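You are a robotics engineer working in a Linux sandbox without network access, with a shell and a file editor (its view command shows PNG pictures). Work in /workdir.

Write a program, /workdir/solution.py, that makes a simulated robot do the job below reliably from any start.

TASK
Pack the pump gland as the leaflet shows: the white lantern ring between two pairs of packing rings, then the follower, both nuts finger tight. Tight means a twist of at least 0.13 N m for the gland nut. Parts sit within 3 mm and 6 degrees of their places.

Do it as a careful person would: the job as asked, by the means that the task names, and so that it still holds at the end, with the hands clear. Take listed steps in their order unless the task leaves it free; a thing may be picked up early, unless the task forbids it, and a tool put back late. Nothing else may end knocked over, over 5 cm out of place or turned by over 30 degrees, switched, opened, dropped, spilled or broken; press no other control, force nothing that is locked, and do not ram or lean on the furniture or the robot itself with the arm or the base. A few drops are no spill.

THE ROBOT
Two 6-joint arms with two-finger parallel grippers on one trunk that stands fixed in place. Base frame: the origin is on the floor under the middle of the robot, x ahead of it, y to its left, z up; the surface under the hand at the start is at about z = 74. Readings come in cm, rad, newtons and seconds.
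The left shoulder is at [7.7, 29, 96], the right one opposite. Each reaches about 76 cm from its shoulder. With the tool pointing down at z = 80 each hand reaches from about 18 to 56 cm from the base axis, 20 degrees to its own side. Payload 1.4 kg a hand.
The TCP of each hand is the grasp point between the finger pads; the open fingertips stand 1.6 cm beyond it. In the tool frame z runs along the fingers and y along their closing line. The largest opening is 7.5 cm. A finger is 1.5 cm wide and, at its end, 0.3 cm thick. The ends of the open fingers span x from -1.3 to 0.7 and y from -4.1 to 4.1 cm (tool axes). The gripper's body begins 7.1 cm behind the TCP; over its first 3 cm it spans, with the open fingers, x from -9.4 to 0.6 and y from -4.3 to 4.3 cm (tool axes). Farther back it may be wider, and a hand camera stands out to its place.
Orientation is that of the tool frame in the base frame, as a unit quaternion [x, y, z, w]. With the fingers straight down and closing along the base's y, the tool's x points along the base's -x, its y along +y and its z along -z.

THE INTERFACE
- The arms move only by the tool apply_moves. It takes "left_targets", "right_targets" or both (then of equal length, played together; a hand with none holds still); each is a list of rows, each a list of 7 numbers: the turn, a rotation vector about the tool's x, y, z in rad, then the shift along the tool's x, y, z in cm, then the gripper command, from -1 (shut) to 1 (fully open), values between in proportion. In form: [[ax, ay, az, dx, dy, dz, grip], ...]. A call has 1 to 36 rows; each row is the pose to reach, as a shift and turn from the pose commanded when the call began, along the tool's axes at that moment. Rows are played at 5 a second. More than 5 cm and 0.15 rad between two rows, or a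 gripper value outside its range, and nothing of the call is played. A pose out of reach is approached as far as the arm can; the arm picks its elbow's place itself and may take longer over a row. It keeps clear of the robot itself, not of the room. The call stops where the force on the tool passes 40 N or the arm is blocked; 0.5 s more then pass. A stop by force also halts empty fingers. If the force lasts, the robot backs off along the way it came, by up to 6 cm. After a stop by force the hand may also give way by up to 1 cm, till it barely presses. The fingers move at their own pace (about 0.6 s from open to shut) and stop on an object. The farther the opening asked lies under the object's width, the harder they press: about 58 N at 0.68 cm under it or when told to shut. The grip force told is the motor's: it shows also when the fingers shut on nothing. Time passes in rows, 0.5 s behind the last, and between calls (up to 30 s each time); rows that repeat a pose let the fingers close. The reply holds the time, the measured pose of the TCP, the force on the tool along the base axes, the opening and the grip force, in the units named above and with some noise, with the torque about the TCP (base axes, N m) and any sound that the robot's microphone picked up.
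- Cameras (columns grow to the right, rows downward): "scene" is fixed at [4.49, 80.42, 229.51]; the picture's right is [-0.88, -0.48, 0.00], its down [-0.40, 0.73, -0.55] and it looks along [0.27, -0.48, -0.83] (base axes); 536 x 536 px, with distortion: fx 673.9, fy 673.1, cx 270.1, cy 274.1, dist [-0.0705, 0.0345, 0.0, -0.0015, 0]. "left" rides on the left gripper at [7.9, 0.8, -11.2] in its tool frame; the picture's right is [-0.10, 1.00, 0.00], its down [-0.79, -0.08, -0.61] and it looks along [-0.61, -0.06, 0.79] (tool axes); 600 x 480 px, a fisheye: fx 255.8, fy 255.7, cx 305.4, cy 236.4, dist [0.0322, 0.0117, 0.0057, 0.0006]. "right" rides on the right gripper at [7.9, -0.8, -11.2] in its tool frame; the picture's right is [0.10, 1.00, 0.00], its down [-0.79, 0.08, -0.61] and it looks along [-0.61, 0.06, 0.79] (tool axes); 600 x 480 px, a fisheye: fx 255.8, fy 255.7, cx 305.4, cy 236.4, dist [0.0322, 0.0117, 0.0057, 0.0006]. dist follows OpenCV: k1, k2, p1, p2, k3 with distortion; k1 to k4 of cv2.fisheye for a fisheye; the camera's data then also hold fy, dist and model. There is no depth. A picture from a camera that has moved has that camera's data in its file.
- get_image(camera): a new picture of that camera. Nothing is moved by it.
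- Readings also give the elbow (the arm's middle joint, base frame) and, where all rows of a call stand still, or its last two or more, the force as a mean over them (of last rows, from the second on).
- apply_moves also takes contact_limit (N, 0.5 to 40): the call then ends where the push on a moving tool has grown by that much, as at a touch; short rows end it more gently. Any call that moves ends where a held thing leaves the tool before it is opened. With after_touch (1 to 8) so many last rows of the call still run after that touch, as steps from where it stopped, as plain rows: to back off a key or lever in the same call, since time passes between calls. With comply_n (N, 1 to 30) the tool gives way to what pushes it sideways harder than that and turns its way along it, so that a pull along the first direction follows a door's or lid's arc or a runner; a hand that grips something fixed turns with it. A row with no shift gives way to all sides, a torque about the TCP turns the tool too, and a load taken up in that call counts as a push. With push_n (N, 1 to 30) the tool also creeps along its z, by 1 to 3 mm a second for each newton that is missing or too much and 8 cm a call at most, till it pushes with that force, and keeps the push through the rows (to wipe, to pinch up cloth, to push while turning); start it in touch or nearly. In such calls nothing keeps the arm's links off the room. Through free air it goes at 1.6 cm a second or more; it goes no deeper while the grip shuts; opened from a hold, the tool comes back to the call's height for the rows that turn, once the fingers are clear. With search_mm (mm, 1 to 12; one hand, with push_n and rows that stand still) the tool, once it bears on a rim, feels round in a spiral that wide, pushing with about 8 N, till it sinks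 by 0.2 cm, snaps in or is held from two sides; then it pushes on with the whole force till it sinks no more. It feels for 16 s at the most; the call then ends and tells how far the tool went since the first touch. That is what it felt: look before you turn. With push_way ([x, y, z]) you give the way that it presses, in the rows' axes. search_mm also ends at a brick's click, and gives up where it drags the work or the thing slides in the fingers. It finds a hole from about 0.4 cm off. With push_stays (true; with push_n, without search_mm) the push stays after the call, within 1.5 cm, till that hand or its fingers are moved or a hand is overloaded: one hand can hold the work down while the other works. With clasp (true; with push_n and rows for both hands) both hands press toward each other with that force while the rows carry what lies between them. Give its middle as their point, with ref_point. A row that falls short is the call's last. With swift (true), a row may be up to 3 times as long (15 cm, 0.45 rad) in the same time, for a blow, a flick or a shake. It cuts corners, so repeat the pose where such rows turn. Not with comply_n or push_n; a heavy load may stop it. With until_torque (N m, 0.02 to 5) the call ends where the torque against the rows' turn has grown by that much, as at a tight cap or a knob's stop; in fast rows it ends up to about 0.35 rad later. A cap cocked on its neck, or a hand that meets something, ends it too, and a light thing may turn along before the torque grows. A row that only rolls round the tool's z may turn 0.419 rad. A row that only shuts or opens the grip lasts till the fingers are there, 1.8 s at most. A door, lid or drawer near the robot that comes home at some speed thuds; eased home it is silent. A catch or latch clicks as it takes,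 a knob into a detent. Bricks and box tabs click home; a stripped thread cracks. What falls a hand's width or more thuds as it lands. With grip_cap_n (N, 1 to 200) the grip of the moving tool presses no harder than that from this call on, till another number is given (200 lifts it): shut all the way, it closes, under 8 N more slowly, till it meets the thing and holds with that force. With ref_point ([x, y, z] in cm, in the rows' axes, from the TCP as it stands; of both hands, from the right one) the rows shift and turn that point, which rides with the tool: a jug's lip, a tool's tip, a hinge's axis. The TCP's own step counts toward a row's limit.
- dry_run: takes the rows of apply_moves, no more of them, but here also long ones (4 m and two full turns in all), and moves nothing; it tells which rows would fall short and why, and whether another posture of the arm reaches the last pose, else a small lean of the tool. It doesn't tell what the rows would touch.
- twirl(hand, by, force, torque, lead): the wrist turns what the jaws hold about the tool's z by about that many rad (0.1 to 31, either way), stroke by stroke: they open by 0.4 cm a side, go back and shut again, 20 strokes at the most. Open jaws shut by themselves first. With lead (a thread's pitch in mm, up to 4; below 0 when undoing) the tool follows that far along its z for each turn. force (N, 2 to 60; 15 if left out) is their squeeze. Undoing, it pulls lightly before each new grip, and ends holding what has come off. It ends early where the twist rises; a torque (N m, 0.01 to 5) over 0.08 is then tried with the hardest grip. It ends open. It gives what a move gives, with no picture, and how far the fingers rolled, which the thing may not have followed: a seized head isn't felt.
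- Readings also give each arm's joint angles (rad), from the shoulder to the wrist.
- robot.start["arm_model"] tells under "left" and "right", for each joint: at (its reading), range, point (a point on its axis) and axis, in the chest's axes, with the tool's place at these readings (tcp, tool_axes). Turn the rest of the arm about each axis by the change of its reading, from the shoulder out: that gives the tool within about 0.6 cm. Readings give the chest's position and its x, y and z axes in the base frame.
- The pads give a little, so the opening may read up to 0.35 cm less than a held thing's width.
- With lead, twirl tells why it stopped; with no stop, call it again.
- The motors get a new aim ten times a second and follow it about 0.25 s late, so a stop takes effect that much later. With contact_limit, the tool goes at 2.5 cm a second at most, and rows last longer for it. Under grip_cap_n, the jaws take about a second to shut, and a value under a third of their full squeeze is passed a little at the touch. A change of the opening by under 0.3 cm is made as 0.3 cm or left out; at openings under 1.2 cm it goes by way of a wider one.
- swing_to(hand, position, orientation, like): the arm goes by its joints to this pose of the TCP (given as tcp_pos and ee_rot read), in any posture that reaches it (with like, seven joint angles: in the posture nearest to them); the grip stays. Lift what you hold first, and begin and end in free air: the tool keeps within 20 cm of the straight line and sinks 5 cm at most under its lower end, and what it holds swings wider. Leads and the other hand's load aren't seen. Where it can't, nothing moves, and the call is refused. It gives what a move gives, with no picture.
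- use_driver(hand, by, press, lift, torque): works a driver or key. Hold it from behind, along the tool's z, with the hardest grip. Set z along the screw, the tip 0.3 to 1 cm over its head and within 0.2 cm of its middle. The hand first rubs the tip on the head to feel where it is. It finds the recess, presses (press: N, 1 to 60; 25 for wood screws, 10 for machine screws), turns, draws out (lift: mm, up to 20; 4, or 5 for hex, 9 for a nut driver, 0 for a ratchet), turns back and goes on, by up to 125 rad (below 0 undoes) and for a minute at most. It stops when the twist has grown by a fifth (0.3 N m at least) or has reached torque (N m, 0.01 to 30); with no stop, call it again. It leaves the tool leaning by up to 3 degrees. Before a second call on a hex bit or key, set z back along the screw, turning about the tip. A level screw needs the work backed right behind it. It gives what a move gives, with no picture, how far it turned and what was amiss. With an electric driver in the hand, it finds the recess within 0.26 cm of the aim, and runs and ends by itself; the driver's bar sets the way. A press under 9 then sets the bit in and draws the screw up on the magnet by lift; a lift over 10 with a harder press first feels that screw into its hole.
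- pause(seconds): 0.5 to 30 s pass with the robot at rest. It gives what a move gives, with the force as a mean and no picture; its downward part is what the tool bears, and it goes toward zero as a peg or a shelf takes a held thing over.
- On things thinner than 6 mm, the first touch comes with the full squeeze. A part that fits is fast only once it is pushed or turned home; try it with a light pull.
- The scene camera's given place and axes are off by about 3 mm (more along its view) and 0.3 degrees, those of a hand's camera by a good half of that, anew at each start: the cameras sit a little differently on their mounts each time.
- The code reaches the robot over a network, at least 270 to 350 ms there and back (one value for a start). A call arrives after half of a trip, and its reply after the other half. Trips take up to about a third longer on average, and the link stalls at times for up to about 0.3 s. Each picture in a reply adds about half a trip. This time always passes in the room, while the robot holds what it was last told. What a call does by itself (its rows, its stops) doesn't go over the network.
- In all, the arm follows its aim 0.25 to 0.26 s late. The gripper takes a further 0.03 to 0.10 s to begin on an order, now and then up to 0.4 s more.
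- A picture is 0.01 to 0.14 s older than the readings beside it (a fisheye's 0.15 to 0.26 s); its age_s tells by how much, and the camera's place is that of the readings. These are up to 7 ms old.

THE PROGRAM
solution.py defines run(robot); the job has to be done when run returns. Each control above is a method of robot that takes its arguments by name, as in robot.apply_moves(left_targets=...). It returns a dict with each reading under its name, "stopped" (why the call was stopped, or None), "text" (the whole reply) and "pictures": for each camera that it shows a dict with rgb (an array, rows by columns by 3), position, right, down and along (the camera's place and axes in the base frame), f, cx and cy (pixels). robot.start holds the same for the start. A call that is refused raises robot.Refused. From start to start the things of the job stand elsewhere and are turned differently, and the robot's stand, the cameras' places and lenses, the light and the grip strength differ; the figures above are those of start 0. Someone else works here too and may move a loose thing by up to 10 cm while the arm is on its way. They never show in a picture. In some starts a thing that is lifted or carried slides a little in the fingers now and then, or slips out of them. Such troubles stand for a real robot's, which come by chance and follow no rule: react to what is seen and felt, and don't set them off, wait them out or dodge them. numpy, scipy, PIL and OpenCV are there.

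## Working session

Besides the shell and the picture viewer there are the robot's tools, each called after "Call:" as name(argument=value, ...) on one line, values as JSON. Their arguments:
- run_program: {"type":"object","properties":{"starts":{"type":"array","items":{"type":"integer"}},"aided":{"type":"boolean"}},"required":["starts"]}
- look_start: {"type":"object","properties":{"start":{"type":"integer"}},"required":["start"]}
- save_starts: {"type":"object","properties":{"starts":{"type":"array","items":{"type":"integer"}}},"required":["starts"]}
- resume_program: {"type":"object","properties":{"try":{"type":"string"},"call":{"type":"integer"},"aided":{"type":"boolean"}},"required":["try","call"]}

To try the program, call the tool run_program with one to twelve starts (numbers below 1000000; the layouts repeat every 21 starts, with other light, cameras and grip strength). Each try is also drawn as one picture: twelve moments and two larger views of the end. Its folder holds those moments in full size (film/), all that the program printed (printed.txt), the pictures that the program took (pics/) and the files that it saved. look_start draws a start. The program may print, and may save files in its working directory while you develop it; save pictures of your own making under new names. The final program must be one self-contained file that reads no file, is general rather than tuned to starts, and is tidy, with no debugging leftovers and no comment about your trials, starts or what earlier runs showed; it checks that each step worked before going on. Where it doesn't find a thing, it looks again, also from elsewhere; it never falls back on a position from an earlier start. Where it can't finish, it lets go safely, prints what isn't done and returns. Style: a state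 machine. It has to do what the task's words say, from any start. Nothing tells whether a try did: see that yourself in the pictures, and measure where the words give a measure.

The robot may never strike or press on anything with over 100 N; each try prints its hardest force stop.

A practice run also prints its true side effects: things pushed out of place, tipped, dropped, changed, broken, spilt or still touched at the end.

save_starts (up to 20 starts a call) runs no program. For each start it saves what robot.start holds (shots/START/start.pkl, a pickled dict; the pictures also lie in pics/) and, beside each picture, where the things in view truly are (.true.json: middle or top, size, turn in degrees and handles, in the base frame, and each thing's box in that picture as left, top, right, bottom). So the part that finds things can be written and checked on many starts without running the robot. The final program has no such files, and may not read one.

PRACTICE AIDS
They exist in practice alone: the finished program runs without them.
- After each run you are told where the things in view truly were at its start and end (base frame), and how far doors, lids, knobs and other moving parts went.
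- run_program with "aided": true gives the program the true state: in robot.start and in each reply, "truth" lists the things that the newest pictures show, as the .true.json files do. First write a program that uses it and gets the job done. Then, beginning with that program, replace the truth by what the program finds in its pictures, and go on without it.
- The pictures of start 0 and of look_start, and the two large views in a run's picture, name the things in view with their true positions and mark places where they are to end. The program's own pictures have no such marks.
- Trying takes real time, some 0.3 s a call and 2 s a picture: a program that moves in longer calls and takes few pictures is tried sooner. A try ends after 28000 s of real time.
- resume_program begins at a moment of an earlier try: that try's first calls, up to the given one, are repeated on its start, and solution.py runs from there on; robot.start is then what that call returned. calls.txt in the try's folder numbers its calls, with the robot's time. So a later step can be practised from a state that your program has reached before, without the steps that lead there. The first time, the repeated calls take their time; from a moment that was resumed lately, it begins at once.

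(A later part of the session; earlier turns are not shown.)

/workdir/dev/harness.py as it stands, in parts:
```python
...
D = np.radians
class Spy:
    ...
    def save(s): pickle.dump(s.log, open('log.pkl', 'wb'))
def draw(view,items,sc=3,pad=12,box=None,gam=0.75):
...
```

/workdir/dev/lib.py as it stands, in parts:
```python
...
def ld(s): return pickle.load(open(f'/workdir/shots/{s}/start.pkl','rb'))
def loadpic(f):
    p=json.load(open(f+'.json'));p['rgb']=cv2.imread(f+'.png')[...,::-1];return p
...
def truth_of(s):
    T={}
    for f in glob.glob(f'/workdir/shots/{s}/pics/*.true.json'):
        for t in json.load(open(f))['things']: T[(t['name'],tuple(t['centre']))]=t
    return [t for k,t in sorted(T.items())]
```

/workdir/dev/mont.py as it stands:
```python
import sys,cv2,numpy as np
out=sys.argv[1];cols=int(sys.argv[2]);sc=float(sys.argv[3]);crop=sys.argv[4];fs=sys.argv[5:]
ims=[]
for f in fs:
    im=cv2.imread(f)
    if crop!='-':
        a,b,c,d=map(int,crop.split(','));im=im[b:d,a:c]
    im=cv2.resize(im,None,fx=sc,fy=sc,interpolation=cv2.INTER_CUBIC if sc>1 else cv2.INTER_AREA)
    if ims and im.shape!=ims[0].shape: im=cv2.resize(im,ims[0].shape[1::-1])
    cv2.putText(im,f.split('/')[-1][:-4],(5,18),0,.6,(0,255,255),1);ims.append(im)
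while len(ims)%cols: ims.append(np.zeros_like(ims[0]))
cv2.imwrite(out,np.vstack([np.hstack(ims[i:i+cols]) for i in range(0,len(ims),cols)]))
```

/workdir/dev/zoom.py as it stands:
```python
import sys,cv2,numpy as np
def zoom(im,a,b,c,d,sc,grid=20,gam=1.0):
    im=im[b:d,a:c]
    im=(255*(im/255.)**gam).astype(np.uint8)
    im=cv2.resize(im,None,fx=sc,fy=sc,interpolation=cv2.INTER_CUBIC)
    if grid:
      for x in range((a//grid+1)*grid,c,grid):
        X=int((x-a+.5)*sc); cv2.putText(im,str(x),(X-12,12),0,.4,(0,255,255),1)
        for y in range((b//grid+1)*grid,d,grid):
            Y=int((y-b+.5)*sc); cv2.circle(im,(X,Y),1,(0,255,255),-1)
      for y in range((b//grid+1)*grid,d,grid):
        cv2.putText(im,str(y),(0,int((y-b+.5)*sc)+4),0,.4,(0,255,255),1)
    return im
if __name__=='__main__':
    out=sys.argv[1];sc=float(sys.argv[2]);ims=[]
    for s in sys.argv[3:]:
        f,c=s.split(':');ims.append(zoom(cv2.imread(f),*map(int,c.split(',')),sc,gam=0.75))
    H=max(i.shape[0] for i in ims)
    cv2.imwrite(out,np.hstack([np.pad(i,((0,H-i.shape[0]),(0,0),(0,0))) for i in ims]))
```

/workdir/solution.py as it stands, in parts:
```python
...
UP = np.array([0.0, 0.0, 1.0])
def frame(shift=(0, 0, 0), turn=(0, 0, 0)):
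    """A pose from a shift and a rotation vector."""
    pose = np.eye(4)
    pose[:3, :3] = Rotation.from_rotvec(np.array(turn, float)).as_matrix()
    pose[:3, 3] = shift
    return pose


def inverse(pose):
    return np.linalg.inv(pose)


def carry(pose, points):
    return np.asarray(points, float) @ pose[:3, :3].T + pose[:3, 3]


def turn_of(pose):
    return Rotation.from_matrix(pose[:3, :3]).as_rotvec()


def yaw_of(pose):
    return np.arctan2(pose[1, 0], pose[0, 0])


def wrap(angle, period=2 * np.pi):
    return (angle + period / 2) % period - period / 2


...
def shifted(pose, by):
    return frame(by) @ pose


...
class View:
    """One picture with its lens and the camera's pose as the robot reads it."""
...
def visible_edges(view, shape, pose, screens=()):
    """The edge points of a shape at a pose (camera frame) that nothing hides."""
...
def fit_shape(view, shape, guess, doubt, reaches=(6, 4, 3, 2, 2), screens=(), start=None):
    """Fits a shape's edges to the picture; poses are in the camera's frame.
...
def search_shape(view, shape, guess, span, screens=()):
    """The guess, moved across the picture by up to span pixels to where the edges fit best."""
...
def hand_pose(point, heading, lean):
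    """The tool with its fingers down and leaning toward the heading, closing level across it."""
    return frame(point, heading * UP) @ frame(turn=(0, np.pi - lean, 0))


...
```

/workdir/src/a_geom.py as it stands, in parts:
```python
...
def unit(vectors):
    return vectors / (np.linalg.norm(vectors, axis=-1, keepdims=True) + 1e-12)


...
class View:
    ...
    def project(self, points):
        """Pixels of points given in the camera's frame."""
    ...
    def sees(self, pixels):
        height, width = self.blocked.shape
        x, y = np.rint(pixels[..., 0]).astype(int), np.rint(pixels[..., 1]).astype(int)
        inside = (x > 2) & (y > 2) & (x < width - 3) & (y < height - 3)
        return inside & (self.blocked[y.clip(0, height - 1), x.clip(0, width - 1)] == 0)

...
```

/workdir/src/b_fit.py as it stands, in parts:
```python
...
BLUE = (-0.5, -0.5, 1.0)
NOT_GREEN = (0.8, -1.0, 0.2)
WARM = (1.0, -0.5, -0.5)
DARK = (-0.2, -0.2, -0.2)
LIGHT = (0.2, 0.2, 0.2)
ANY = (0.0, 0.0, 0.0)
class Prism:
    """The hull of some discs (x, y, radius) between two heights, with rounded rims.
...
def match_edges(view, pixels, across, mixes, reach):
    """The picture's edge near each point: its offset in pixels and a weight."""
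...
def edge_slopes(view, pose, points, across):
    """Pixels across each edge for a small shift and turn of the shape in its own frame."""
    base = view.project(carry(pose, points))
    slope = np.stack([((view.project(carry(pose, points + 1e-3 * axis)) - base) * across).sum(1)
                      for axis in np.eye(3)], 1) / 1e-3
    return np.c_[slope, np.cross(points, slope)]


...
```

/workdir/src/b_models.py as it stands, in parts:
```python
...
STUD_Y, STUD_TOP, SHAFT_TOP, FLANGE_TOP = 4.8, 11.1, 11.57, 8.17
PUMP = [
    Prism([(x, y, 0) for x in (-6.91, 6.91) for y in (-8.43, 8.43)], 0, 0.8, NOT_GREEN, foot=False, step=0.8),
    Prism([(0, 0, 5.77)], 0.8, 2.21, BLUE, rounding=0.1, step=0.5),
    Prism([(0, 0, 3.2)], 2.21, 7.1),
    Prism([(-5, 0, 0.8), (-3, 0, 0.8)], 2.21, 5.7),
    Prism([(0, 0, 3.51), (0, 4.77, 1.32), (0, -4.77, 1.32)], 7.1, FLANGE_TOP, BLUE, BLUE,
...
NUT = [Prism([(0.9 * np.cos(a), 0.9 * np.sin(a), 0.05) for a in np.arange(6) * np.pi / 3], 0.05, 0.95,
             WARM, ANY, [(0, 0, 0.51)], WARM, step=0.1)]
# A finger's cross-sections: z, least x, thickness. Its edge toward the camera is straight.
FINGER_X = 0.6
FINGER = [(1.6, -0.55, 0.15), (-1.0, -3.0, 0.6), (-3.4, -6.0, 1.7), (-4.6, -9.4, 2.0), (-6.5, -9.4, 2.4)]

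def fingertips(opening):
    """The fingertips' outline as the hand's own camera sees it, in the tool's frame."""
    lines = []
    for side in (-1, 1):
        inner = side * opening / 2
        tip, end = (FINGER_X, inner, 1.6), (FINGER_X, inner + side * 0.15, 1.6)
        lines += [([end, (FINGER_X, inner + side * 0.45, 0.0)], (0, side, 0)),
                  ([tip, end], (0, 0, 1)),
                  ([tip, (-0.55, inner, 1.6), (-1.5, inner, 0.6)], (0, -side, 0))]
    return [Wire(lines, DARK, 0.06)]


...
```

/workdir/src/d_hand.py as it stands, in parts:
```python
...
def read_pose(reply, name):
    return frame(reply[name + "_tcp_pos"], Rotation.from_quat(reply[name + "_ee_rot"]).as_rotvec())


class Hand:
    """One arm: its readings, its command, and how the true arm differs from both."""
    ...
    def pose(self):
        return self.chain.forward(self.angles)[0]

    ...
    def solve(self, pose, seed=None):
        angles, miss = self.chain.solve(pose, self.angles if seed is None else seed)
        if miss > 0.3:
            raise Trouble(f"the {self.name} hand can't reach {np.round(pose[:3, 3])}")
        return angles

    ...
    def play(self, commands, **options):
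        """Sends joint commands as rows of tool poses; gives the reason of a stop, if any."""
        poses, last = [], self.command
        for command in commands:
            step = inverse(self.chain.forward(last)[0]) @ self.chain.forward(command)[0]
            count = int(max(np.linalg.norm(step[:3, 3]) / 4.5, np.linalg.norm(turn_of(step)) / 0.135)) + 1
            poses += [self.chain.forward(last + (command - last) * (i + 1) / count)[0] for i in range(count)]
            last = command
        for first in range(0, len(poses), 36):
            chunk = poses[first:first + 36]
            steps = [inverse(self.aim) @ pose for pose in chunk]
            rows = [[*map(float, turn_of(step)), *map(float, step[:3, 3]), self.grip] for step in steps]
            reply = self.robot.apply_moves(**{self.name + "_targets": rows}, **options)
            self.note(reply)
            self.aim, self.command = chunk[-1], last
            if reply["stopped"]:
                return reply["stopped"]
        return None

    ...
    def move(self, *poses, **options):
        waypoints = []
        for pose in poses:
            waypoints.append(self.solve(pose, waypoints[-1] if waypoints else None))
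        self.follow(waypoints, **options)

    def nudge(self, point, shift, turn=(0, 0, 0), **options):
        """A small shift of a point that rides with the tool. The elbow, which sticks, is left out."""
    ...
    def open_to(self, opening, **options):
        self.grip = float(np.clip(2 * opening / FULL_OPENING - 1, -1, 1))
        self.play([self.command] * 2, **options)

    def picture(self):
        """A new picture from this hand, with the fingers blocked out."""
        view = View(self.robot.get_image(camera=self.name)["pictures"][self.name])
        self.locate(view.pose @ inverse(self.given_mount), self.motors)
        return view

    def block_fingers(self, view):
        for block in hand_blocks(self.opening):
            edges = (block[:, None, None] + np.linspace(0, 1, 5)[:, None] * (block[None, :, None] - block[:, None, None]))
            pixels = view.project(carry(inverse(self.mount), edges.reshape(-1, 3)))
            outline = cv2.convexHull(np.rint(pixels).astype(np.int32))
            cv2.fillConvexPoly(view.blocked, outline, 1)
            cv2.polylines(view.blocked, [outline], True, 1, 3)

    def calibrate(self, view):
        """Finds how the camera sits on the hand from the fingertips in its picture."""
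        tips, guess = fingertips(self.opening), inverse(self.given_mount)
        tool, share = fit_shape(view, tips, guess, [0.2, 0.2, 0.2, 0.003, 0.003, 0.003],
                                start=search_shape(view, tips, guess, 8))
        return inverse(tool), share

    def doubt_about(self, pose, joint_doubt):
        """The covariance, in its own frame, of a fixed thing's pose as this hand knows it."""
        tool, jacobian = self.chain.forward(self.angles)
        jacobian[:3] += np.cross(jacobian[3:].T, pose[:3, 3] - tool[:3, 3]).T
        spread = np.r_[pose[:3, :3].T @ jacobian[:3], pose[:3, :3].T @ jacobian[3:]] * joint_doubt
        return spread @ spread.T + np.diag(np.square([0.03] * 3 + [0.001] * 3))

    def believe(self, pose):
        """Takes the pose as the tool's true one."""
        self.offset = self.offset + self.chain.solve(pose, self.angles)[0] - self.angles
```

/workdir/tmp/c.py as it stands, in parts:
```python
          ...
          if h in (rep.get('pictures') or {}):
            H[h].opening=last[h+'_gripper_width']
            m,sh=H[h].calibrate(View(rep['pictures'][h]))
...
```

```bash
cd /workdir && python - <<'E'
s=open('src/b_models.py').read()
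s=s.replace('FINGER_X = 0.6','FINGER_X = 0.75').replace('FINGER = [(1.6, -0.55, 0.15), (-1.0, -3.0, 0.6), (-3.4, -6.0, 1.7)','FINGER = [(1.6, -0.4, 0.15), (-1.0, -2.85, 0.6), (-3.4, -5.85, 1.7)')
s=s.replace('(-0.55, inner, 1.6), (-1.5, inner, 0.6)','(-0.4, inner, 1.6), (-1.35, inner, 0.6)')
open('src/b_models.py','w').write(s)
s=open('src/d_hand.py').read()
s=s.replace('''            if reply["stopped"]:
                return''','''            if reply["stopped"]:
                self.aim, self.command = read_pose(reply, self.name), self.motors
                return''')
open('src/d_hand.py','w').write(s)
E
cat >> dev/harness.py <<'E'
CORNER=np.array([FINGER_X,0,1.6])
def grasp(point,heading,lean,back=0.2):
    P=hand_pose((0,0,0),heading,lean)
    return shifted(P,np.array(point)-back*np.array([np.cos(heading),np.sin(heading),0])-carry(P,CORNER))
class X:
    """experiment base"""
    def __init__(s,R):
        s.R=R;s.L,s.Rh=Hand(R,'left'),Hand(R,'right');s.pump=frame((54.0,-10.0,74));s.things=R.start['truth'];s.screens=[]
        for h in (s.L,s.Rh):
            h.mount,sh=h.calibrate(View(R.start['pictures'][h.name]));print('mount',sh,(inverse(h.given_mount)@h.mount)[:3,3])
    def look(s,h,tag,jd=0.006,span=8,held=None):
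        R,pump=s.R,s.pump
        v=h.picture();h.block_fingers(v)
        eye=h.pose@h.mount;g=inverse(eye)@pump
        sc=[(sh,inverse(eye)@P) for sh,P in s.screens]+([(held[0],inverse(h.mount)@held[1])] if held else [])
        P,sh=fit_shape(v,PUMP,g,h.doubt_about(pump,jd),(12,8,6,4,3,2,2) if span>8 else (6,4,3,2,2),sc,search_shape(v,PUMP,g,span,sc))
        n=len(visible_edges(v,PUMP,P,sc)[0]);before=h.pose
        if sh>.55 and n>40: h.believe(pump@inverse(P)@inverse(h.mount))
        v.eye=h.pose@h.mount;v.items=[(PUMP,inverse(v.eye)@pump,sc)];v.tag=f'{R.n:03d}_{tag}'
        print(v.tag,'t',R.t,'pump %.2f n%d'%(sh,n),'jump',h.pose[:3,3]-before[:3,3],'off',(1000*h.offset).round(0),'slack',(1000*h.slack).round(0),'open',h.opening)
        s.show(v);return v
    def show(s,v): cv2.imwrite('o_'+v.tag+'.jpg',draw(v,v.items,sc=4,box=(215,90,385,250)))
    def fit(s,v,shape,pose,doubt,span=0,screens=()):
        g=inverse(v.eye)@pose
        P,sh=fit_shape(v,shape,g,doubt,(4,3,2,2,2),screens,search_shape(v,shape,g,span) if span else None)
        v.items.append((shape,P,screens));s.show(v)
        W=v.eye@P;print('   fit %.2f'%sh,W[:3,3],'tilt',np.degrees(W[:2,2]),'yaw %.1f'%np.degrees(yaw_of(W)));return W
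    def truth(s,key):
        print('   TRUTH',[(t['centre'],t['yaw'],t['tilt']) for t in s.R.last_truth if key in t['name']])
    def feel(s,h):
        r=h.reply;print('   feel F',r[h.name+'_force'],'T',r[h.name+'_wrist_torque'],'trail',(1000*(h.command-h.motors)).round(0),'open',h.opening,r[h.name+'_grasp_force'],'corner',carry(h.pose,CORNER),[l for l in r['text'].split('\n') if 'sound' in l or 'heard' in l])
    def dump(s,name):
        R=s.R;s.R=s.L.robot=s.Rh.robot=None
        pickle.dump((R.n,s.__dict__),open(name+'.pkl','wb'));print('DUMP',name,R.n)
        s.R=s.L.robot=s.Rh.robot=R
    @classmethod
    def load(c,robot,path):
        s=c.__new__(c);n,s.__dict__=pickle.load(open(path,'rb'));s.R=s.L.robot=s.Rh.robot=Spy(robot,n);return s
E
cat > dev/x2.py <<'E'

def run(robot):
    x=X(Spy(robot))
    try: body(x)
    finally: x.R.save()
def body(x):
    h=x.Rh;pump=x.pump
    x.L.move(hand_pose((28,42,100),D(20),D(10)))
    h.move(hand_pose((47,-16,95),D(20),D(20)))
    x.look(h,'first',0.025,14)
    t=[t for t in x.things if 'nut' in t['name']][0]
    lean=D(35)
    W=frame((*t['centre'][:2],74),D(t['yaw'])*UP);rad=np.arctan2(W[1,3]+30,W[0,3]-6)
    h.grip=0.1
    head=lambda W: rad+wrap(yaw_of(W)-rad,np.pi/3)
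    G=grasp(W[:3,3],head(W),lean)
    h.move(shifted(G,(0,0,14)),shifted(G,(0,0,4)))
    v=x.look(h,'hover');W=x.fit(v,NUT,W,[1,1,.2,.01,.01,.3],12)
    for z in (1.2,.15,.15,.15):
        G=grasp(W[:3,3]+(0,0,z),head(W),lean)
        if z>1: h.move(G,pace=.2)
        else:
            e=G[:3,3]-h.pose[:3,3]
            if np.abs(e).max()<.15: break
            h.nudge(h.pose[:3,3],e,pace=.1,free=False)
        x.feel(h)
        v=x.look(h,'down');W=x.fit(v,NUT,W,[.3,.3,.2,.01,.01,.2],6)
    h.open_to(0,grip_cap_n=25);x.feel(h)
    v=x.look(h,'shut');W=x.fit(v,NUT,W,[.2,.2,.1,.01,.01,.1],6);x.truth('nut')
    H=inverse(h.pose)@W;print('   inhand',H[:3,3],np.degrees(turn_of(H)))
    stud=carry(pump,(0,STUD_Y,STUD_TOP));rad=np.arctan2(stud[1]+30,stud[0]-6)
    def at(z,hd):
        P=hand_pose((0,0,0),hd,lean);return shifted(P,stud+(0,0,z)-(P@H)[:3,3])
    h.move(shifted(G,(0,0,4)),shifted(G,(0,0,15)),at(4,rad+D(55)),at(1,rad+D(55)))
    for i in range(6):
        v=x.look(h,'over',held=(NUT,H));W=x.fit(v,NUT,h.pose@H,[.1,.03,.1,.02,.02,.02]);print('   inhand',(inverse(h.pose)@W)[:3,3]);x.truth('nut')
        e=stud+(0,0,0.35)-W[:3,3];print('   err',e)
        if np.linalg.norm(e[:2])<.07 and abs(e[2])<.2: break
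        h.nudge(W[:3,3],e,pace=.1);print('   moved to err',stud+(0,0,.35)-(h.pose@H)[:3,3],(1000*h.lag).round(0).tolist())
    x.H=H;x.stud=stud;x.rad=rad;x.lean=lean
    x.dump('over')
    h.nudge(W[:3,3],e+(0,0,-0.8),pace=.1,free=False);x.feel(h)
    v=x.look(h,'on',held=(NUT,H));W=x.fit(v,NUT,h.pose@H,[.1,.03,.1,.02,.02,.02]);print('   rel',W[:3,3]-stud);x.truth('nut')
    x.dump('on')
    h.move(*[at(-.45,rad+D(a)) for a in range(45,-66,-10)],pace=1,free=False);x.feel(h)
    v=x.look(h,'turned',held=(NUT,H));W=x.fit(v,NUT,h.pose@H,[.1,.03,.1,.02,.02,.02]);print('   rel',W[:3,3]-stud);x.truth('nut')
    x.dump('turned')
    h.open_to(3.5);x.feel(h)
    v=x.look(h,'open');x.truth('nut')
    for k in range(2):
        h.move(*[at(-.1,rad+D(a)) for a in range(-55,56,10)]);x.feel(h)
        v=x.look(h,'back');W=x.fit(v,NUT,h.pose@H,[.3,.3,.3,.02,.02,.2],6);print('   rel',W[:3,3]-stud);x.truth('nut')
        h.open_to(0);x.feel(h)
        h.move(*[at(-.3,rad+D(a)) for a in range(45,-66,-10)],pace=1,free=False);x.feel(h)
        h.open_to(3.5);x.feel(h)
        v=x.look(h,'open');x.truth('nut')
    x.dump('end')
E
cat src/*.py dev/harness.py dev/x2.py > solution.py && python -c "import solution"
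```

```text
(no output)
```

Call:
run_program(starts=[6], aided=true)

```text
start 6: the program crashed; ended at 33 s after 19 calls; force stops 0; side effects: gl nut1 is still touched; picture: runs/007_start6/film.png
truly, at the start (base frame, cm): packing ring middle [47.7, 7.3, 74.5], turned -102.0 degrees; packing ring middle [41.2, 14.7, 74.5], turned -90.0 degrees; lantern ring middle [64.9, 16.8, 74.7], turned -111.0 degrees; packing ring middle [54.3, 11.1, 74.5], turned -88.0 degrees; packing ring middle [55.9, 23.1, 74.5], turned -75.0 degrees; gland follower middle [65.8, -26.2, 75.3], turned -80.0 degrees; gland nut middle [46.0, -33.7, 74.5], turned -71.0 degrees; gland nut middle [50.9, -34.4, 74.5], turned -101.0 degrees
truly, at the end (base frame, cm): packing ring middle [47.7, 7.3, 74.5], turned -102.0 degrees; packing ring middle [41.2, 14.7, 74.5], turned -90.0 degrees; lantern ring middle [64.9, 16.8, 74.7], turned -111.0 degrees; packing ring middle [54.3, 11.1, 74.5], turned -88.0 degrees; packing ring middle [55.9, 23.1, 74.5], turned -75.0 degrees; gland follower middle [65.8, -26.2, 75.3], turned -80.0 degrees; gland nut middle [54.0, -4.9, 86.1], turned 23.0 degrees; gland nut middle [50.9, -34.4, 74.5], turned -101.0 degrees; leaflet middle [81.7, -1.6, 87.3], turned -91.0 degrees
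 21. -18.] slack [-4.  0.  0.  0.  2.  1.] open 1.63
   fit 0.91 [53.99 -4.98 86.81] tilt [-1.15  1.18] yaw 22.0
   inhand [ 0.91 -0.01  1.7 ]
   TRUTH [([54.0, -4.7, 87.3], 22.0, 2), ([50.9, -34.4, 74.5], -101.0, 0)]
   err [ 0.01 -0.22 -1.36]
   moved to err [-0.1  -0.12 -0.21] [[-7.0, -27.0, -16.0, -18.0, -19.0, -12.0], [7.0, 26.0, 18.0, 17.0, 17.0, 14.0]]
015_over t 27.7 pump 0.80 n240 jump [ 0.04 -0.02  0.11] off [  7.  12. -15.  19.  24. -20.] slack [ 2.  0.  0.  0. -2.  2.] open 1.63
   fit 0.90 [54.15 -5.11 85.8 ] tilt [-1.2  1.5] yaw 22.5
   inhand [ 0.9  -0.    1.68]
   TRUTH [([54.2, -4.9, 86.3], 23.0, 2), ([50.9, -34.4, 74.5], -101.0, 0)]
   err [-0.15 -0.09 -0.35]
   moved to err [ 0.02 -0.02 -0.19] [[-7.0, -27.0, -16.0, -18.0, -19.0, -12.0], [7.0, 26.0, 18.0, 17.0, 17.0, 14.0]]
017_over t 30.0 pump 0.80 n241 jump [ 0.05  0.   -0.02] off [  7.  14. -18.  20.  25. -22.] slack [ 1.  0.  0.  0. -2.  2.] open 1.63
   fit 0.88 [54.04 -5.17 85.69] tilt [-0.93  1.6 ] yaw 22.5
   inhand [ 0.9  -0.01  1.68]
   TRUTH [([54.1, -4.9, 86.2], 23.0, 2), ([50.9, -34.4, 74.5], -101.0, 0)]
   err [-0.04 -0.03 -0.24]
   moved to err [-0.04 -0.02 -0.14] [[-7.0, -27.0, -16.0, -18.0, -19.0, -12.0], [7.0, 26.0, 18.0, 17.0, 17.0, 14.0]]
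019_over t 32.3 pump 0.78 n241 jump [-0.01 -0.   -0.01] off [  7.  15. -21.  22.  25. -21.] slack [ 0.  0.  0.  0. -1.  2.] open 1.63
   fit 0.87 [54.03 -5.18 85.65] tilt [-0.92  1.67] yaw 22.5
   inhand [ 0.9  -0.01  1.68]
   TRUTH [([54.0, -4.9, 86.1], 23.0, 2), ([50.9, -34.4, 74.5], -101.0, 0)]
   err [-0.03 -0.02 -0.2 ]
Traceback (most recent call last):
  File "solution.py", line 648, in run
    try: body(x)
         ~~~~^^^
  File "solution.py", line 685, in body
    x.dump('over')
    ~~~~~~^^^^^^^^
  File "solution.py", line 640, in dump
    pickle.dump((R.n,s.__dict__),open(name+'.pkl','wb'));print('DUMP',name,R.n)
    ~~~~~~~~~~~^^^^^^^^^^^^^^^^^^^^^^^^^^^^^^^^^^^^^^^^^
_pickle.PicklingError: Can't pickle <class '<run_path>.Hand'>: import of module '<run_path>' failed

During handling of the above exception, another exception occurred:

Traceback (most recent call last):
  File "solution.py", line 649, in run
    finally: x.R.save()
             ^^^^^^^^
AttributeError: 'NoneType' object has no attribute 'save'
```

```bash
cd /workdir; cut -c1-260 $(ls -d runs/*|tail -1)/printed.txt | head -120
```

```text
mount 0.9357142857142857 [0.03 0.18 0.37]
mount 0.9142857142857143 [ 0.03  0.06 -0.02]
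003_first t 5.8 pump 0.84 n310 jump [-0.14 -0.04 -0.13] off [  9.   4.  -2.   8.  19. -15.] slack [ 3.  0.  0.  0. -2.  2.] open 7.49
005_hover t 10.1 pump 0.70 n316 jump [0.05 0.01 0.11] off [  8.   1.  -3.  10.  18. -11.] slack [ 3.  0.  0.  0. -2. -2.] open 4.1
   fit 1.00 [ 45.85 -33.77  74.03] tilt [-0.17  0.01] yaw -70.4
   feel F [1.3, -0.8, 2.8] T [-0.05, 0.08, -0.07] trail [  9.  24.  16. -24. -21. -14.] open 4.1 0.1 corner [ 45.33 -33.78  75.08] []
007_down t 13.0 pump 0.51 n311 jump [0. 0. 0.] off [  8.   1.  -3.  10.  18. -11.] slack [-4.  0.  0.  0.  2.  2.] open 4.1
   fit 0.86 [ 45.81 -33.75  74.06] tilt [ 0.08 -0.01] yaw -69.6
   feel F [-1.7, -0.6, 3.3] T [-0.08, 0.11, 0.02] trail [  6.  20.   0. -21. -19.   8.] open 4.1 0.1 corner [ 45.57 -33.59  74.14] []
009_down t 15.6 pump 0.48 n305 jump [0. 0. 0.] off [  8.   1.  -3.  10.  18. -11.] slack [-4.  0.  0.  0.  2. -1.] open 4.1
   fit 0.85 [ 45.75 -33.73  74.07] tilt [-0.06  0.03] yaw -70.5
   feel F [-1.3, -1.3, 4.2] T [-0.03, 0.12, 0.01] trail [  5.  20.   1. -11. -17.   8.] open 1.63 24.3 corner [ 45.85 -33.55  74.26] []
011_shut t 18.5 pump 0.48 n301 jump [0. 0. 0.] off [  8.   1.  -3.  10.  18. -11.] slack [-4.  0.  0.  0.  2. -1.] open 1.63
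   fit 0.82 [ 45.75 -33.55  74.1 ] tilt [-0.02  0.13] yaw -71.6
   TRUTH [([46.1, -33.4, 74.5], -71.0, 0), ([50.9, -34.4, 74.5], -101.0, 0)]
   inhand [ 0.92 -0.02  1.72] [  74.91 -127.4   -24.37]
013_over t 24.8 pump 0.81 n231 jump [ 0.07 -0.15 -0.37] off [  6.  12. -10.  15.  21. -18.] slack [-4.  0.  0.  0.  2.  1.] open 1.63
   fit 0.91 [53.99 -4.98 86.81] tilt [-1.15  1.18] yaw 22.0
   inhand [ 0.91 -0.01  1.7 ]
   TRUTH [([54.0, -4.7, 87.3], 22.0, 2), ([50.9, -34.4, 74.5], -101.0, 0)]
   err [ 0.01 -0.22 -1.36]
   moved to err [-0.1  -0.12 -0.21] [[-7.0, -27.0, -16.0, -18.0, -19.0, -12.0], [7.0, 26.0, 18.0, 17.0, 17.0, 14.0]]
015_over t 27.7 pump 0.80 n240 jump [ 0.04 -0.02  0.11] off [  7.  12. -15.  19.  24. -20.] slack [ 2.  0.  0.  0. -2.  2.] open 1.63
   fit 0.90 [54.15 -5.11 85.8 ] tilt [-1.2  1.5] yaw 22.5
   inhand [ 0.9  -0.    1.68]
   TRUTH [([54.2, -4.9, 86.3], 23.0, 2), ([50.9, -34.4, 74.5], -101.0, 0)]
   err [-0.15 -0.09 -0.35]
   moved to err [ 0.02 -0.02 -0.19] [[-7.0, -27.0, -16.0, -18.0, -19.0, -12.0], [7.0, 26.0, 18.0, 17.0, 17.0, 14.0]]
017_over t 30.0 pump 0.80 n241 jump [ 0.05  0.   -0.02] off [  7.  14. -18.  20.  25. -22.] slack [ 1.  0.  0.  0. -2.  2.] open 1.63
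   fit 0.88 [54.04 -5.17 85.69] tilt [-0.93  1.6 ] yaw 22.5
   inhand [ 0.9  -0.01  1.68]
   TRUTH [([54.1, -4.9, 86.2], 23.0, 2), ([50.9, -34.4, 74.5], -101.0, 0)]
   err [-0.04 -0.03 -0.24]
   moved to err [-0.04 -0.02 -0.14] [[-7.0, -27.0, -16.0, -18.0, -19.0, -12.0], [7.0, 26.0, 18.0, 17.0, 17.0, 14.0]]
019_over t 32.3 pump 0.78 n241 jump [-0.01 -0.   -0.01] off [  7.  15. -21.  22.  25. -21.] slack [ 0.  0.  0.  0. -1.  2.] open 1.63
   fit 0.87 [54.03 -5.18 85.65] tilt [-0.92  1.67] yaw 22.5
   inhand [ 0.9  -0.01  1.68]
   TRUTH [([54.0, -4.9, 86.1], 23.0, 2), ([50.9, -34.4, 74.5], -101.0, 0)]
   err [-0.03 -0.02 -0.2 ]
Traceback (most recent call last):
  File "solution.py", line 648, in run
    try: body(x)
         ~~~~^^^
  File "solution.py", line 685, in body
    x.dump('over')
    ~~~~~~^^^^^^^^
  File "solution.py", line 640, in dump
    pickle.dump((R.n,s.__dict__),open(name+'.pkl','wb'));print('DUMP',name,R.n)
    ~~~~~~~~~~~^^^^^^^^^^^^^^^^^^^^^^^^^^^^^^^^^^^^^^^^^
_pickle.PicklingError: Can't pickle <class '<run_path>.Hand'>: import of module '<run_path>' failed

During handling of the above exception, another exception occurred:

Traceback (most recent call last):
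  File "solution.py", line 649, in run
    finally: x.R.save()
             ^^^^^^^^
AttributeError: 'NoneType' object has no attribute 'save'
```

```bash
cd /workdir && cat dev/refine.py; cd runs/007_start6; python ../../dev/mont.py ../../tmp/m.png 3 0.8 - o_005_hover.jpg o_009_down.jpg o_011_shut.jpg o_013_over.jpg o_019_over.jpg; python ../../dev/zoom.py ../../tmp/z.png 8 pics/019_right.png:255,140,355,240 pics/009_right.png:255,150,355,250
```

```text
from lib import *
from scipy.spatial import cKDTree
def refine(build,M,free,obs,iters=6,doubt=(1,1,1,.1,.1,.1),reaches=(4,4,3,3,2,2,2,2)):
    """obs: list of [view,pose,screens]"""
    M=dict(M)
    for it in range(iters):
        reach=reaches[min(it,len(reaches)-1)]
        S=build(M);Sp=[build({**M,k:M[k]+0.01}) for k in free]
        n=len(free);H=np.eye(n)*4;g=np.zeros(n);res=[]
        for o in obs:
            v=o[0];sc=o[2] if len(o)>2 else ();db=o[3] if len(o)>3 else doubt
            o[1],q=fit_shape(v,S,o[1],db,(reach,2),sc)
            pts,px,ac,mx=visible_edges(v,S,o[1],sc);off,w=match_edges(v,px,ac,mx,reach)
            w=w/(1+(off/(0.3*reach))**2);Jp=edge_slopes(v,o[1],pts,ac);Jm=[]
            for s2 in Sp:
                p2,px2,ac2,_=visible_edges(v,s2,o[1],sc)
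                d,i=cKDTree(np.c_[p2,ac2]).query(np.c_[pts,ac])
                m=ac+ac2[i];m/=np.linalg.norm(m,axis=1,keepdims=True)+1e-9
                j=((px2[i]-px)*m).sum(1)/0.01
                j[np.abs(j)>60]=0
                Jm.append(j)
            Jm=np.array(Jm).T
            A=Jp.T@(w[:,None]*Jp)+np.diag(1/np.square(db));Bm=Jp.T@(w[:,None]*Jm)
            H+=Jm.T@(w[:,None]*Jm)-Bm.T@np.linalg.solve(A,Bm);g+=Jm.T@(w*off)-Bm.T@np.linalg.solve(A,Jp.T@(w*off))
            res.append(q)
        d=np.linalg.solve(H,g)
        for k,x in zip(free,d): M[k]=round(M[k]+float(x),3)
    print('q',np.round(res,2));print(M);print('sd',dict(zip(free,np.round(0.4*np.sqrt(np.diag(np.linalg.inv(H))),3).tolist())))
    return M
```

View /workdir/tmp/m.png

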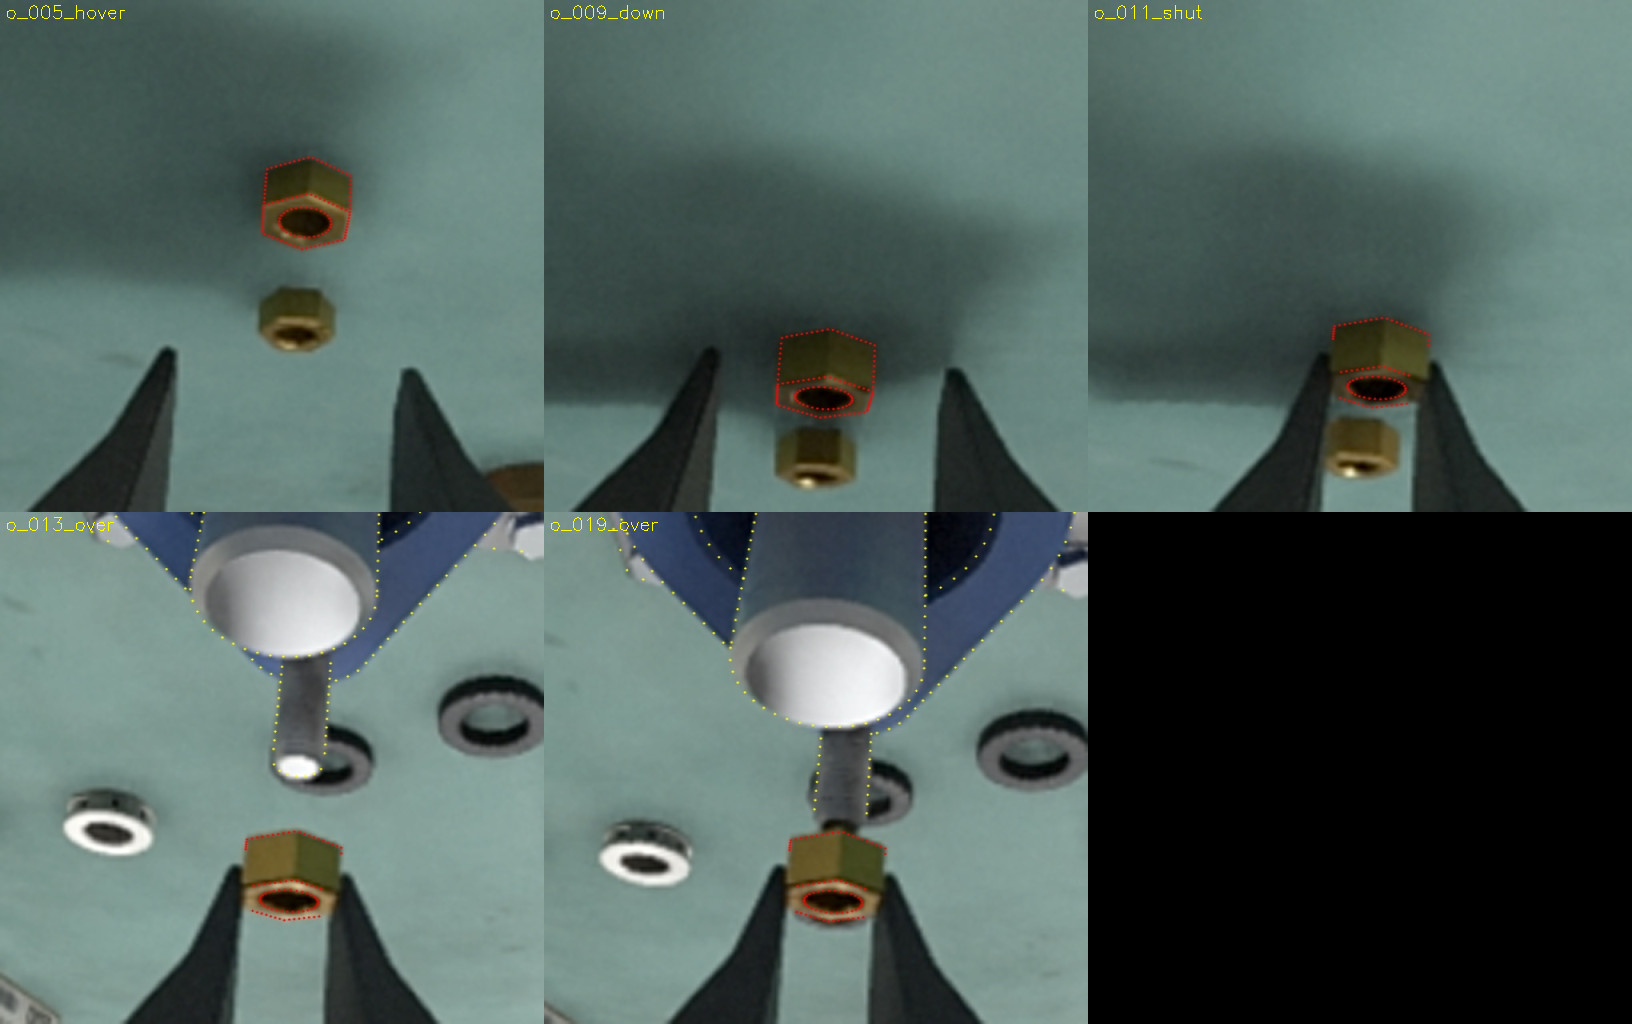

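View /workdir/tmp/z.png

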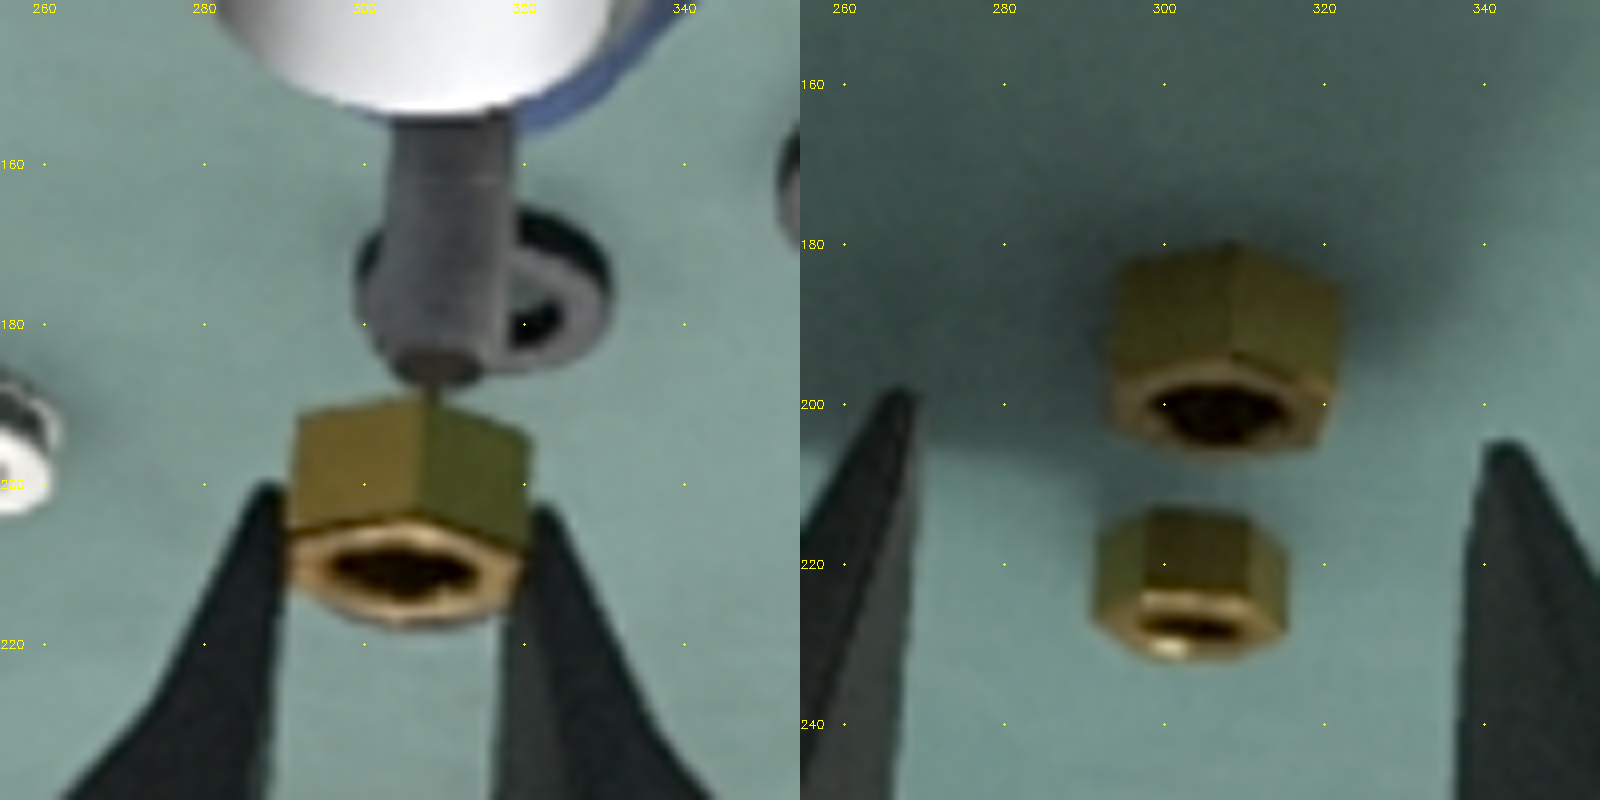

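```bash
cd /workdir && cat > dev/bundle.py <<'E'
exec(open('/workdir/dev/lib.py').read())
from scipy.spatial import cKDTree
M0=dict(px=6.91,py=8.43,pz=.8,dr=5.77,dz=2.21,fr=3.51,ey=4.77,er=1.32,fb=7.1,ft=8.17,br=2.265,sr=1.254,st=11.57,uy=4.8,ur=.48,ut=11.1,
 Kr=2.2,Kb=0.,Kt=1.,Kh=1.31,Lr=2.23,Lb=.1,Lt=1.4,Lr2=2.18,Lh=1.26,Fs=2.09,Fb=1.75,Ft=2.6,Fr=2.66,Fy=4.68,Fe=1.3,Fh=1.27,Fu=4.8,Fv=.5,Nr=.9,Nb=.05,Nt=.95,Nh=.51)
def build(M,kind):
    m=type('m',(),M)
    if kind=='pump': return [
    Prism([(x, y, 0) for x in (-m.px, m.px) for y in (-m.py, m.py)], 0, m.pz, NOT_GREEN, foot=False, step=0.8),
    Prism([(0, 0, m.dr)], m.pz, m.dz, BLUE, rounding=0.1, step=0.5),
    Prism([(0, 0, 3.2)], m.dz, 7.1),
    Prism([(-5, 0, 0.8), (-3, 0, 0.8)], m.dz, 5.7),
    Prism([(0, 0, m.fr), (0, m.ey, m.er), (0, -m.ey, m.er)], m.fb, m.ft, BLUE, BLUE,[(0, 0, m.br)], BLUE, rounding=0.08, foot=False),
    Prism([(0, 0, m.sr)], 6.2, m.st, ANY, rounding=0.2, foot=False, step=0.2),
    Prism([(0, m.uy, m.ur)], m.ft, m.ut, ANY, rounding=0.12, step=0.2),
    Prism([(0, -m.uy, m.ur)], m.ft, m.ut, ANY, rounding=0.12, step=0.2)]
    if kind=='packing ring': return [Prism([(0, 0, m.Kr)], m.Kb, m.Kt, DARK, None, [(0, 0, m.Kh)], DARK, rounding=0.23, step=0.2)]
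    if kind=='lantern ring': return [Prism([(0, 0, m.Lr)], m.Lb, m.Lt, LIGHT, rounding=0.1, step=0.2),Prism([(0, 0, m.Lr2)], 1.2, m.Lt, None, LIGHT, [(0, 0, m.Lh)], LIGHT, rounding=0.05, step=0.2)]
    if kind=='gland follower': return [Prism([(0, 0, m.Fs)], 0, m.Fb, WARM, rounding=0.1, step=0.25),
    Prism([(0, 0, m.Fr), (0, m.Fy, m.Fe), (0, -m.Fy, m.Fe)], m.Fb, m.Ft, WARM, WARM,[(0, 0, m.Fh), (0, m.Fu, m.Fv), (0, -m.Fu, m.Fv)], WARM, rounding=0.08, step=0.25)]
    return [Prism([(m.Nr * np.cos(a), m.Nr * np.sin(a), 0.05) for a in np.arange(6) * np.pi / 3], m.Nb, m.Nt,WARM, ANY, [(0, 0, m.Nh)], WARM, step=0.1)]
def keys(kind): return [k for k in M0 if (k[0].islower() if kind=='pump' else k[0]=={'packing ring':'K','lantern ring':'L','gland follower':'F','gland nut':'N'}[kind])]
def adj(T):
    Rm,t=T[:3,:3],T[:3,3];K=np.cross(np.eye(3),t);A=np.zeros((6,6));A[:3,:3]=A[3:,3:]=Rm;A[:3,3:]=K@Rm;return A
st=ld(6)
class R: start=st
H={h:Hand(R,h) for h in ('left','right')}
for h in H.values(): h.mount=h.calibrate(View(st['pictures'][h.name]))[0]
objs=[['pump',frame((54,-10,74))]]+[[t['name'],frame((*t['centre'][:2],74),np.radians(t['yaw']-(90 if 'foll' in t['name'] else 0))*UP)] for t in truth_of(6)]
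prior=[o[1].copy() for o in objs]
views=[]
def add(pic,h,opening):
    v=View(pic);H[h].opening=opening;H[h].block_fingers(v)
    eye=v.pose@inverse(H[h].given_mount)@H[h].mount
    g=inverse(eye)@objs[0][1]
    P,sh=fit_shape(v,PUMP,g,[1,1,1,.03,.03,.03],(12,8,6,4,3,2,2),start=search_shape(v,PUMP,g,14))
    if sh>.7 and len(visible_edges(v,PUMP,P)[0])>150: views.append([v,objs[0][1]@inverse(P)])
for run in ('003','004'):
    last=st
    for i,e in enumerate(pickle.load(open(f'/workdir/runs/{run}_start6/log.pkl','rb'))):
        rep=e[1] if isinstance(e,tuple) else e['rep'];last={**last,**rep}
        for h in H:
            if h in (rep.get('pictures') or {}): add(rep['pictures'][h],h,last[h+'_gripper_width'])
for f,o in (('003',7.5),('005',4.1),('007',4.1),('009',4.1)): add(loadpic(f'/workdir/runs/007_start6/pics/{f}_right'),'right',o)
print(len(views))
M=dict(M0);K=list(M0);nk=len(K);no=len(objs)*6;N=nk+no+6*len(views)
for it,reach in enumerate((8,6,4,3,2,2,2)):
    S={k:build(M,k) for k,_ in objs};Sp={k:{p:build({**M,p:M[p]+.01},k) for p in keys(k)} for k in S}
    A=np.zeros((N,N));b=np.zeros(N);q=[]
    A[range(nk),range(nk)]=1/.2**2 if it>1 else 1e4;b[:nk]=[(M0[k]-M[k])/.2**2 for k in K]
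    for j,(k,P) in enumerate(objs):
        d=inverse(P)@prior[j];w=1/np.square([.02,.02,.001,1e-4,1e-4,.05 if j==0 else .004]);i=nk+6*j
        A[i:i+6,i:i+6]+=np.diag(w);b[i:i+6]+=w*np.r_[d[:3,3],turn_of(d)]
    for n,(v,eye) in enumerate(views):
        iv=nk+no+6*n;A[iv:iv+6,iv:iv+6]+=np.eye(6)
        for j,(k,P) in enumerate(objs):
            C=inverse(eye)@P;sc=[(S[k2],inverse(eye)@P2) for j2,(k2,P2) in enumerate(objs) if j2!=j and np.linalg.norm(P2[:3,3]-eye[:3,3])<np.linalg.norm(P[:3,3]-eye[:3,3])]
            if np.linalg.norm(C[:3,3])>45 or not v.sees(v.project(C[:3,3])) and j: continue
            pts,px,ac,mx=visible_edges(v,S[k],C,sc)
            if len(pts)<10: continue
            off,w=match_edges(v,px,ac,mx,reach);w=w/(1+(off/(0.3*reach))**2)*min(1,15/np.linalg.norm(C[:3,3]))**.5
            Jo=edge_slopes(v,C,pts,ac);Jc=-Jo@adj(inverse(C));Jm=[]
            for p in keys(k):
                if it<2: Jm.append(np.zeros(len(pts)));continue
                p2,px2,ac2,_=visible_edges(v,Sp[k][p],C)
                d,i=cKDTree(np.c_[p2,ac2]).query(np.c_[pts,ac]);m=unit(ac+ac2[i]);x=((px2[i]-px)*m).sum(1)/.01;x[np.abs(x)>60]=0;Jm.append(x)
            J=np.c_[np.array(Jm).T,Jo,Jc];ix=np.r_[[K.index(p) for p in keys(k)],nk+6*j+np.arange(6),iv+np.arange(6)]
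            A[np.ix_(ix,ix)]+=J.T@(w[:,None]*J);b[ix]+=J.T@(w*off);q.append(np.mean((np.abs(off)<.9)&(w>.05)))
    d=np.linalg.solve(A,b)
    for i,k in enumerate(K): M[k]=round(M[k]+float(d[i]),3)
    for j,o in enumerate(objs): x=d[nk+6*j:][:6];o[1]=o[1]@frame(x[:3],x[3:])
    for n,o in enumerate(views): x=d[nk+no+6*n:][:6];o[1]=o[1]@frame(x[:3],x[3:])
    print(it,'%.3f'%np.mean(q),objs[0][1][:3,3],'yaw %.2f'%np.degrees(yaw_of(objs[0][1])),flush=True)
print(M);print([(o[1][:2,3]-p[:2,3]).round(2).tolist() for o,p in zip(objs,prior)])
pickle.dump((M,objs,[(n,e) for n,(v,e) in enumerate(views)]),open('/workdir/tmp/bundle.pkl','wb'))
E
time python dev/bundle.py
```

```text
Traceback (most recent call last):
  File "/workdir/dev/bundle.py", line 43, in <module>
    for f,o in (('003',7.5),('005',4.1),('007',4.1),('009',4.1)): add(loadpic(f'/workdir/runs/007_start6/pics/{f}_right'),'right',o)
                                                                      ~~~~~~~^^^^^^^^^^^^^^^^^^^^^^^^^^^^^^^^^^^^^^^^^^^^
  File "<string>", line 6, in loadpic
FileNotFoundError: [Errno 2] No such file or directory: '/workdir/runs/007_start6/pics/003_right.json'

real	0m2.470s
user	0m2.346s
sys	0m0.282s
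```

```bash
cd /workdir && ls runs/007_start6/pics; cat runs/007_start6/calls.txt | head -8
```

```text
000_left.json
000_left.png
000_right.json
000_right.png
000_scene.json
000_scene.png
004_right.json
004_right.png
006_right.json
006_right.png
009_right.json
009_right.png
011_right.json
011_right.png
014_right.json
014_right.png
017_right.json
017_right.png
019_right.json
019_right.png
022_right.json
022_right.png
024_right.json
024_right.png
1 2.9 s apply_moves
2 5.8 s apply_moves
3 6.1 s get_image
4 10.1 s apply_moves
5 10.4 s get_image
6 13.0 s apply_moves
7 13.3 s get_image
8 15.6 s apply_moves
```

```bash
cd /workdir && sed -i "s/(('003',7.5),('005',4.1),('007',4.1),('009',4.1))/(('004',7.5),('006',4.1),('009',4.1),('011',4.1))/" dev/bundle.py && time python dev/bundle.py
```

```text
30
0 0.540 [54.04 -9.93 74.  ] yaw 0.00
1 0.775 [54.05 -9.95 74.  ] yaw 0.06
2 0.851 [ 54.02 -10.    74.  ] yaw 0.09
3 0.889 [ 54.01 -10.    74.  ] yaw 0.07
4 0.900 [ 54. -10.  74.] yaw 0.03
5 0.902 [ 54. -10.  74.] yaw 0.02
6 0.904 [ 54. -10.  74.] yaw 0.01
{'px': 6.9, 'py': 8.428, 'pz': 0.946, 'dr': 5.778, 'dz': 2.305, 'fr': 3.514, 'ey': 4.767, 'er': 1.327, 'fb': 7.099, 'ft': 8.309, 'br': 2.267, 'sr': 1.255, 'st': 11.709, 'uy': 4.806, 'ur': 0.476, 'ut': 11.239, 'Kr': 2.198, 'Kb': 0.032, 'Kt': 0.972, 'Kh': 1.267, 'Lr': 2.231, 'Lb': 0.135, 'Lt': 1.308, 'Lr2': 2.241, 'Lh': 1.25, 'Fs': 2.148, 'Fb': 1.62, 'Ft': 2.462, 'Fr': 2.638, 'Fy': 4.701, 'Fe': 1.274, 'Fh': 1.227, 'Fu': 4.806, 'Fv': 0.475, 'Nr': 0.902, 'Nb': 0.087, 'Nt': 0.916, 'Nh': 0.473}
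[[-0.0, 0.0], [-0.02, -0.04], [0.04, 0.04], [0.01, -0.02], [-0.01, -0.01], [-0.01, 0.0], [-0.02, 0.05], [-0.01, -0.03], [0.01, 0.0]]
real	0m13.333s
user	0m13.326s
sys	0m0.204s
```

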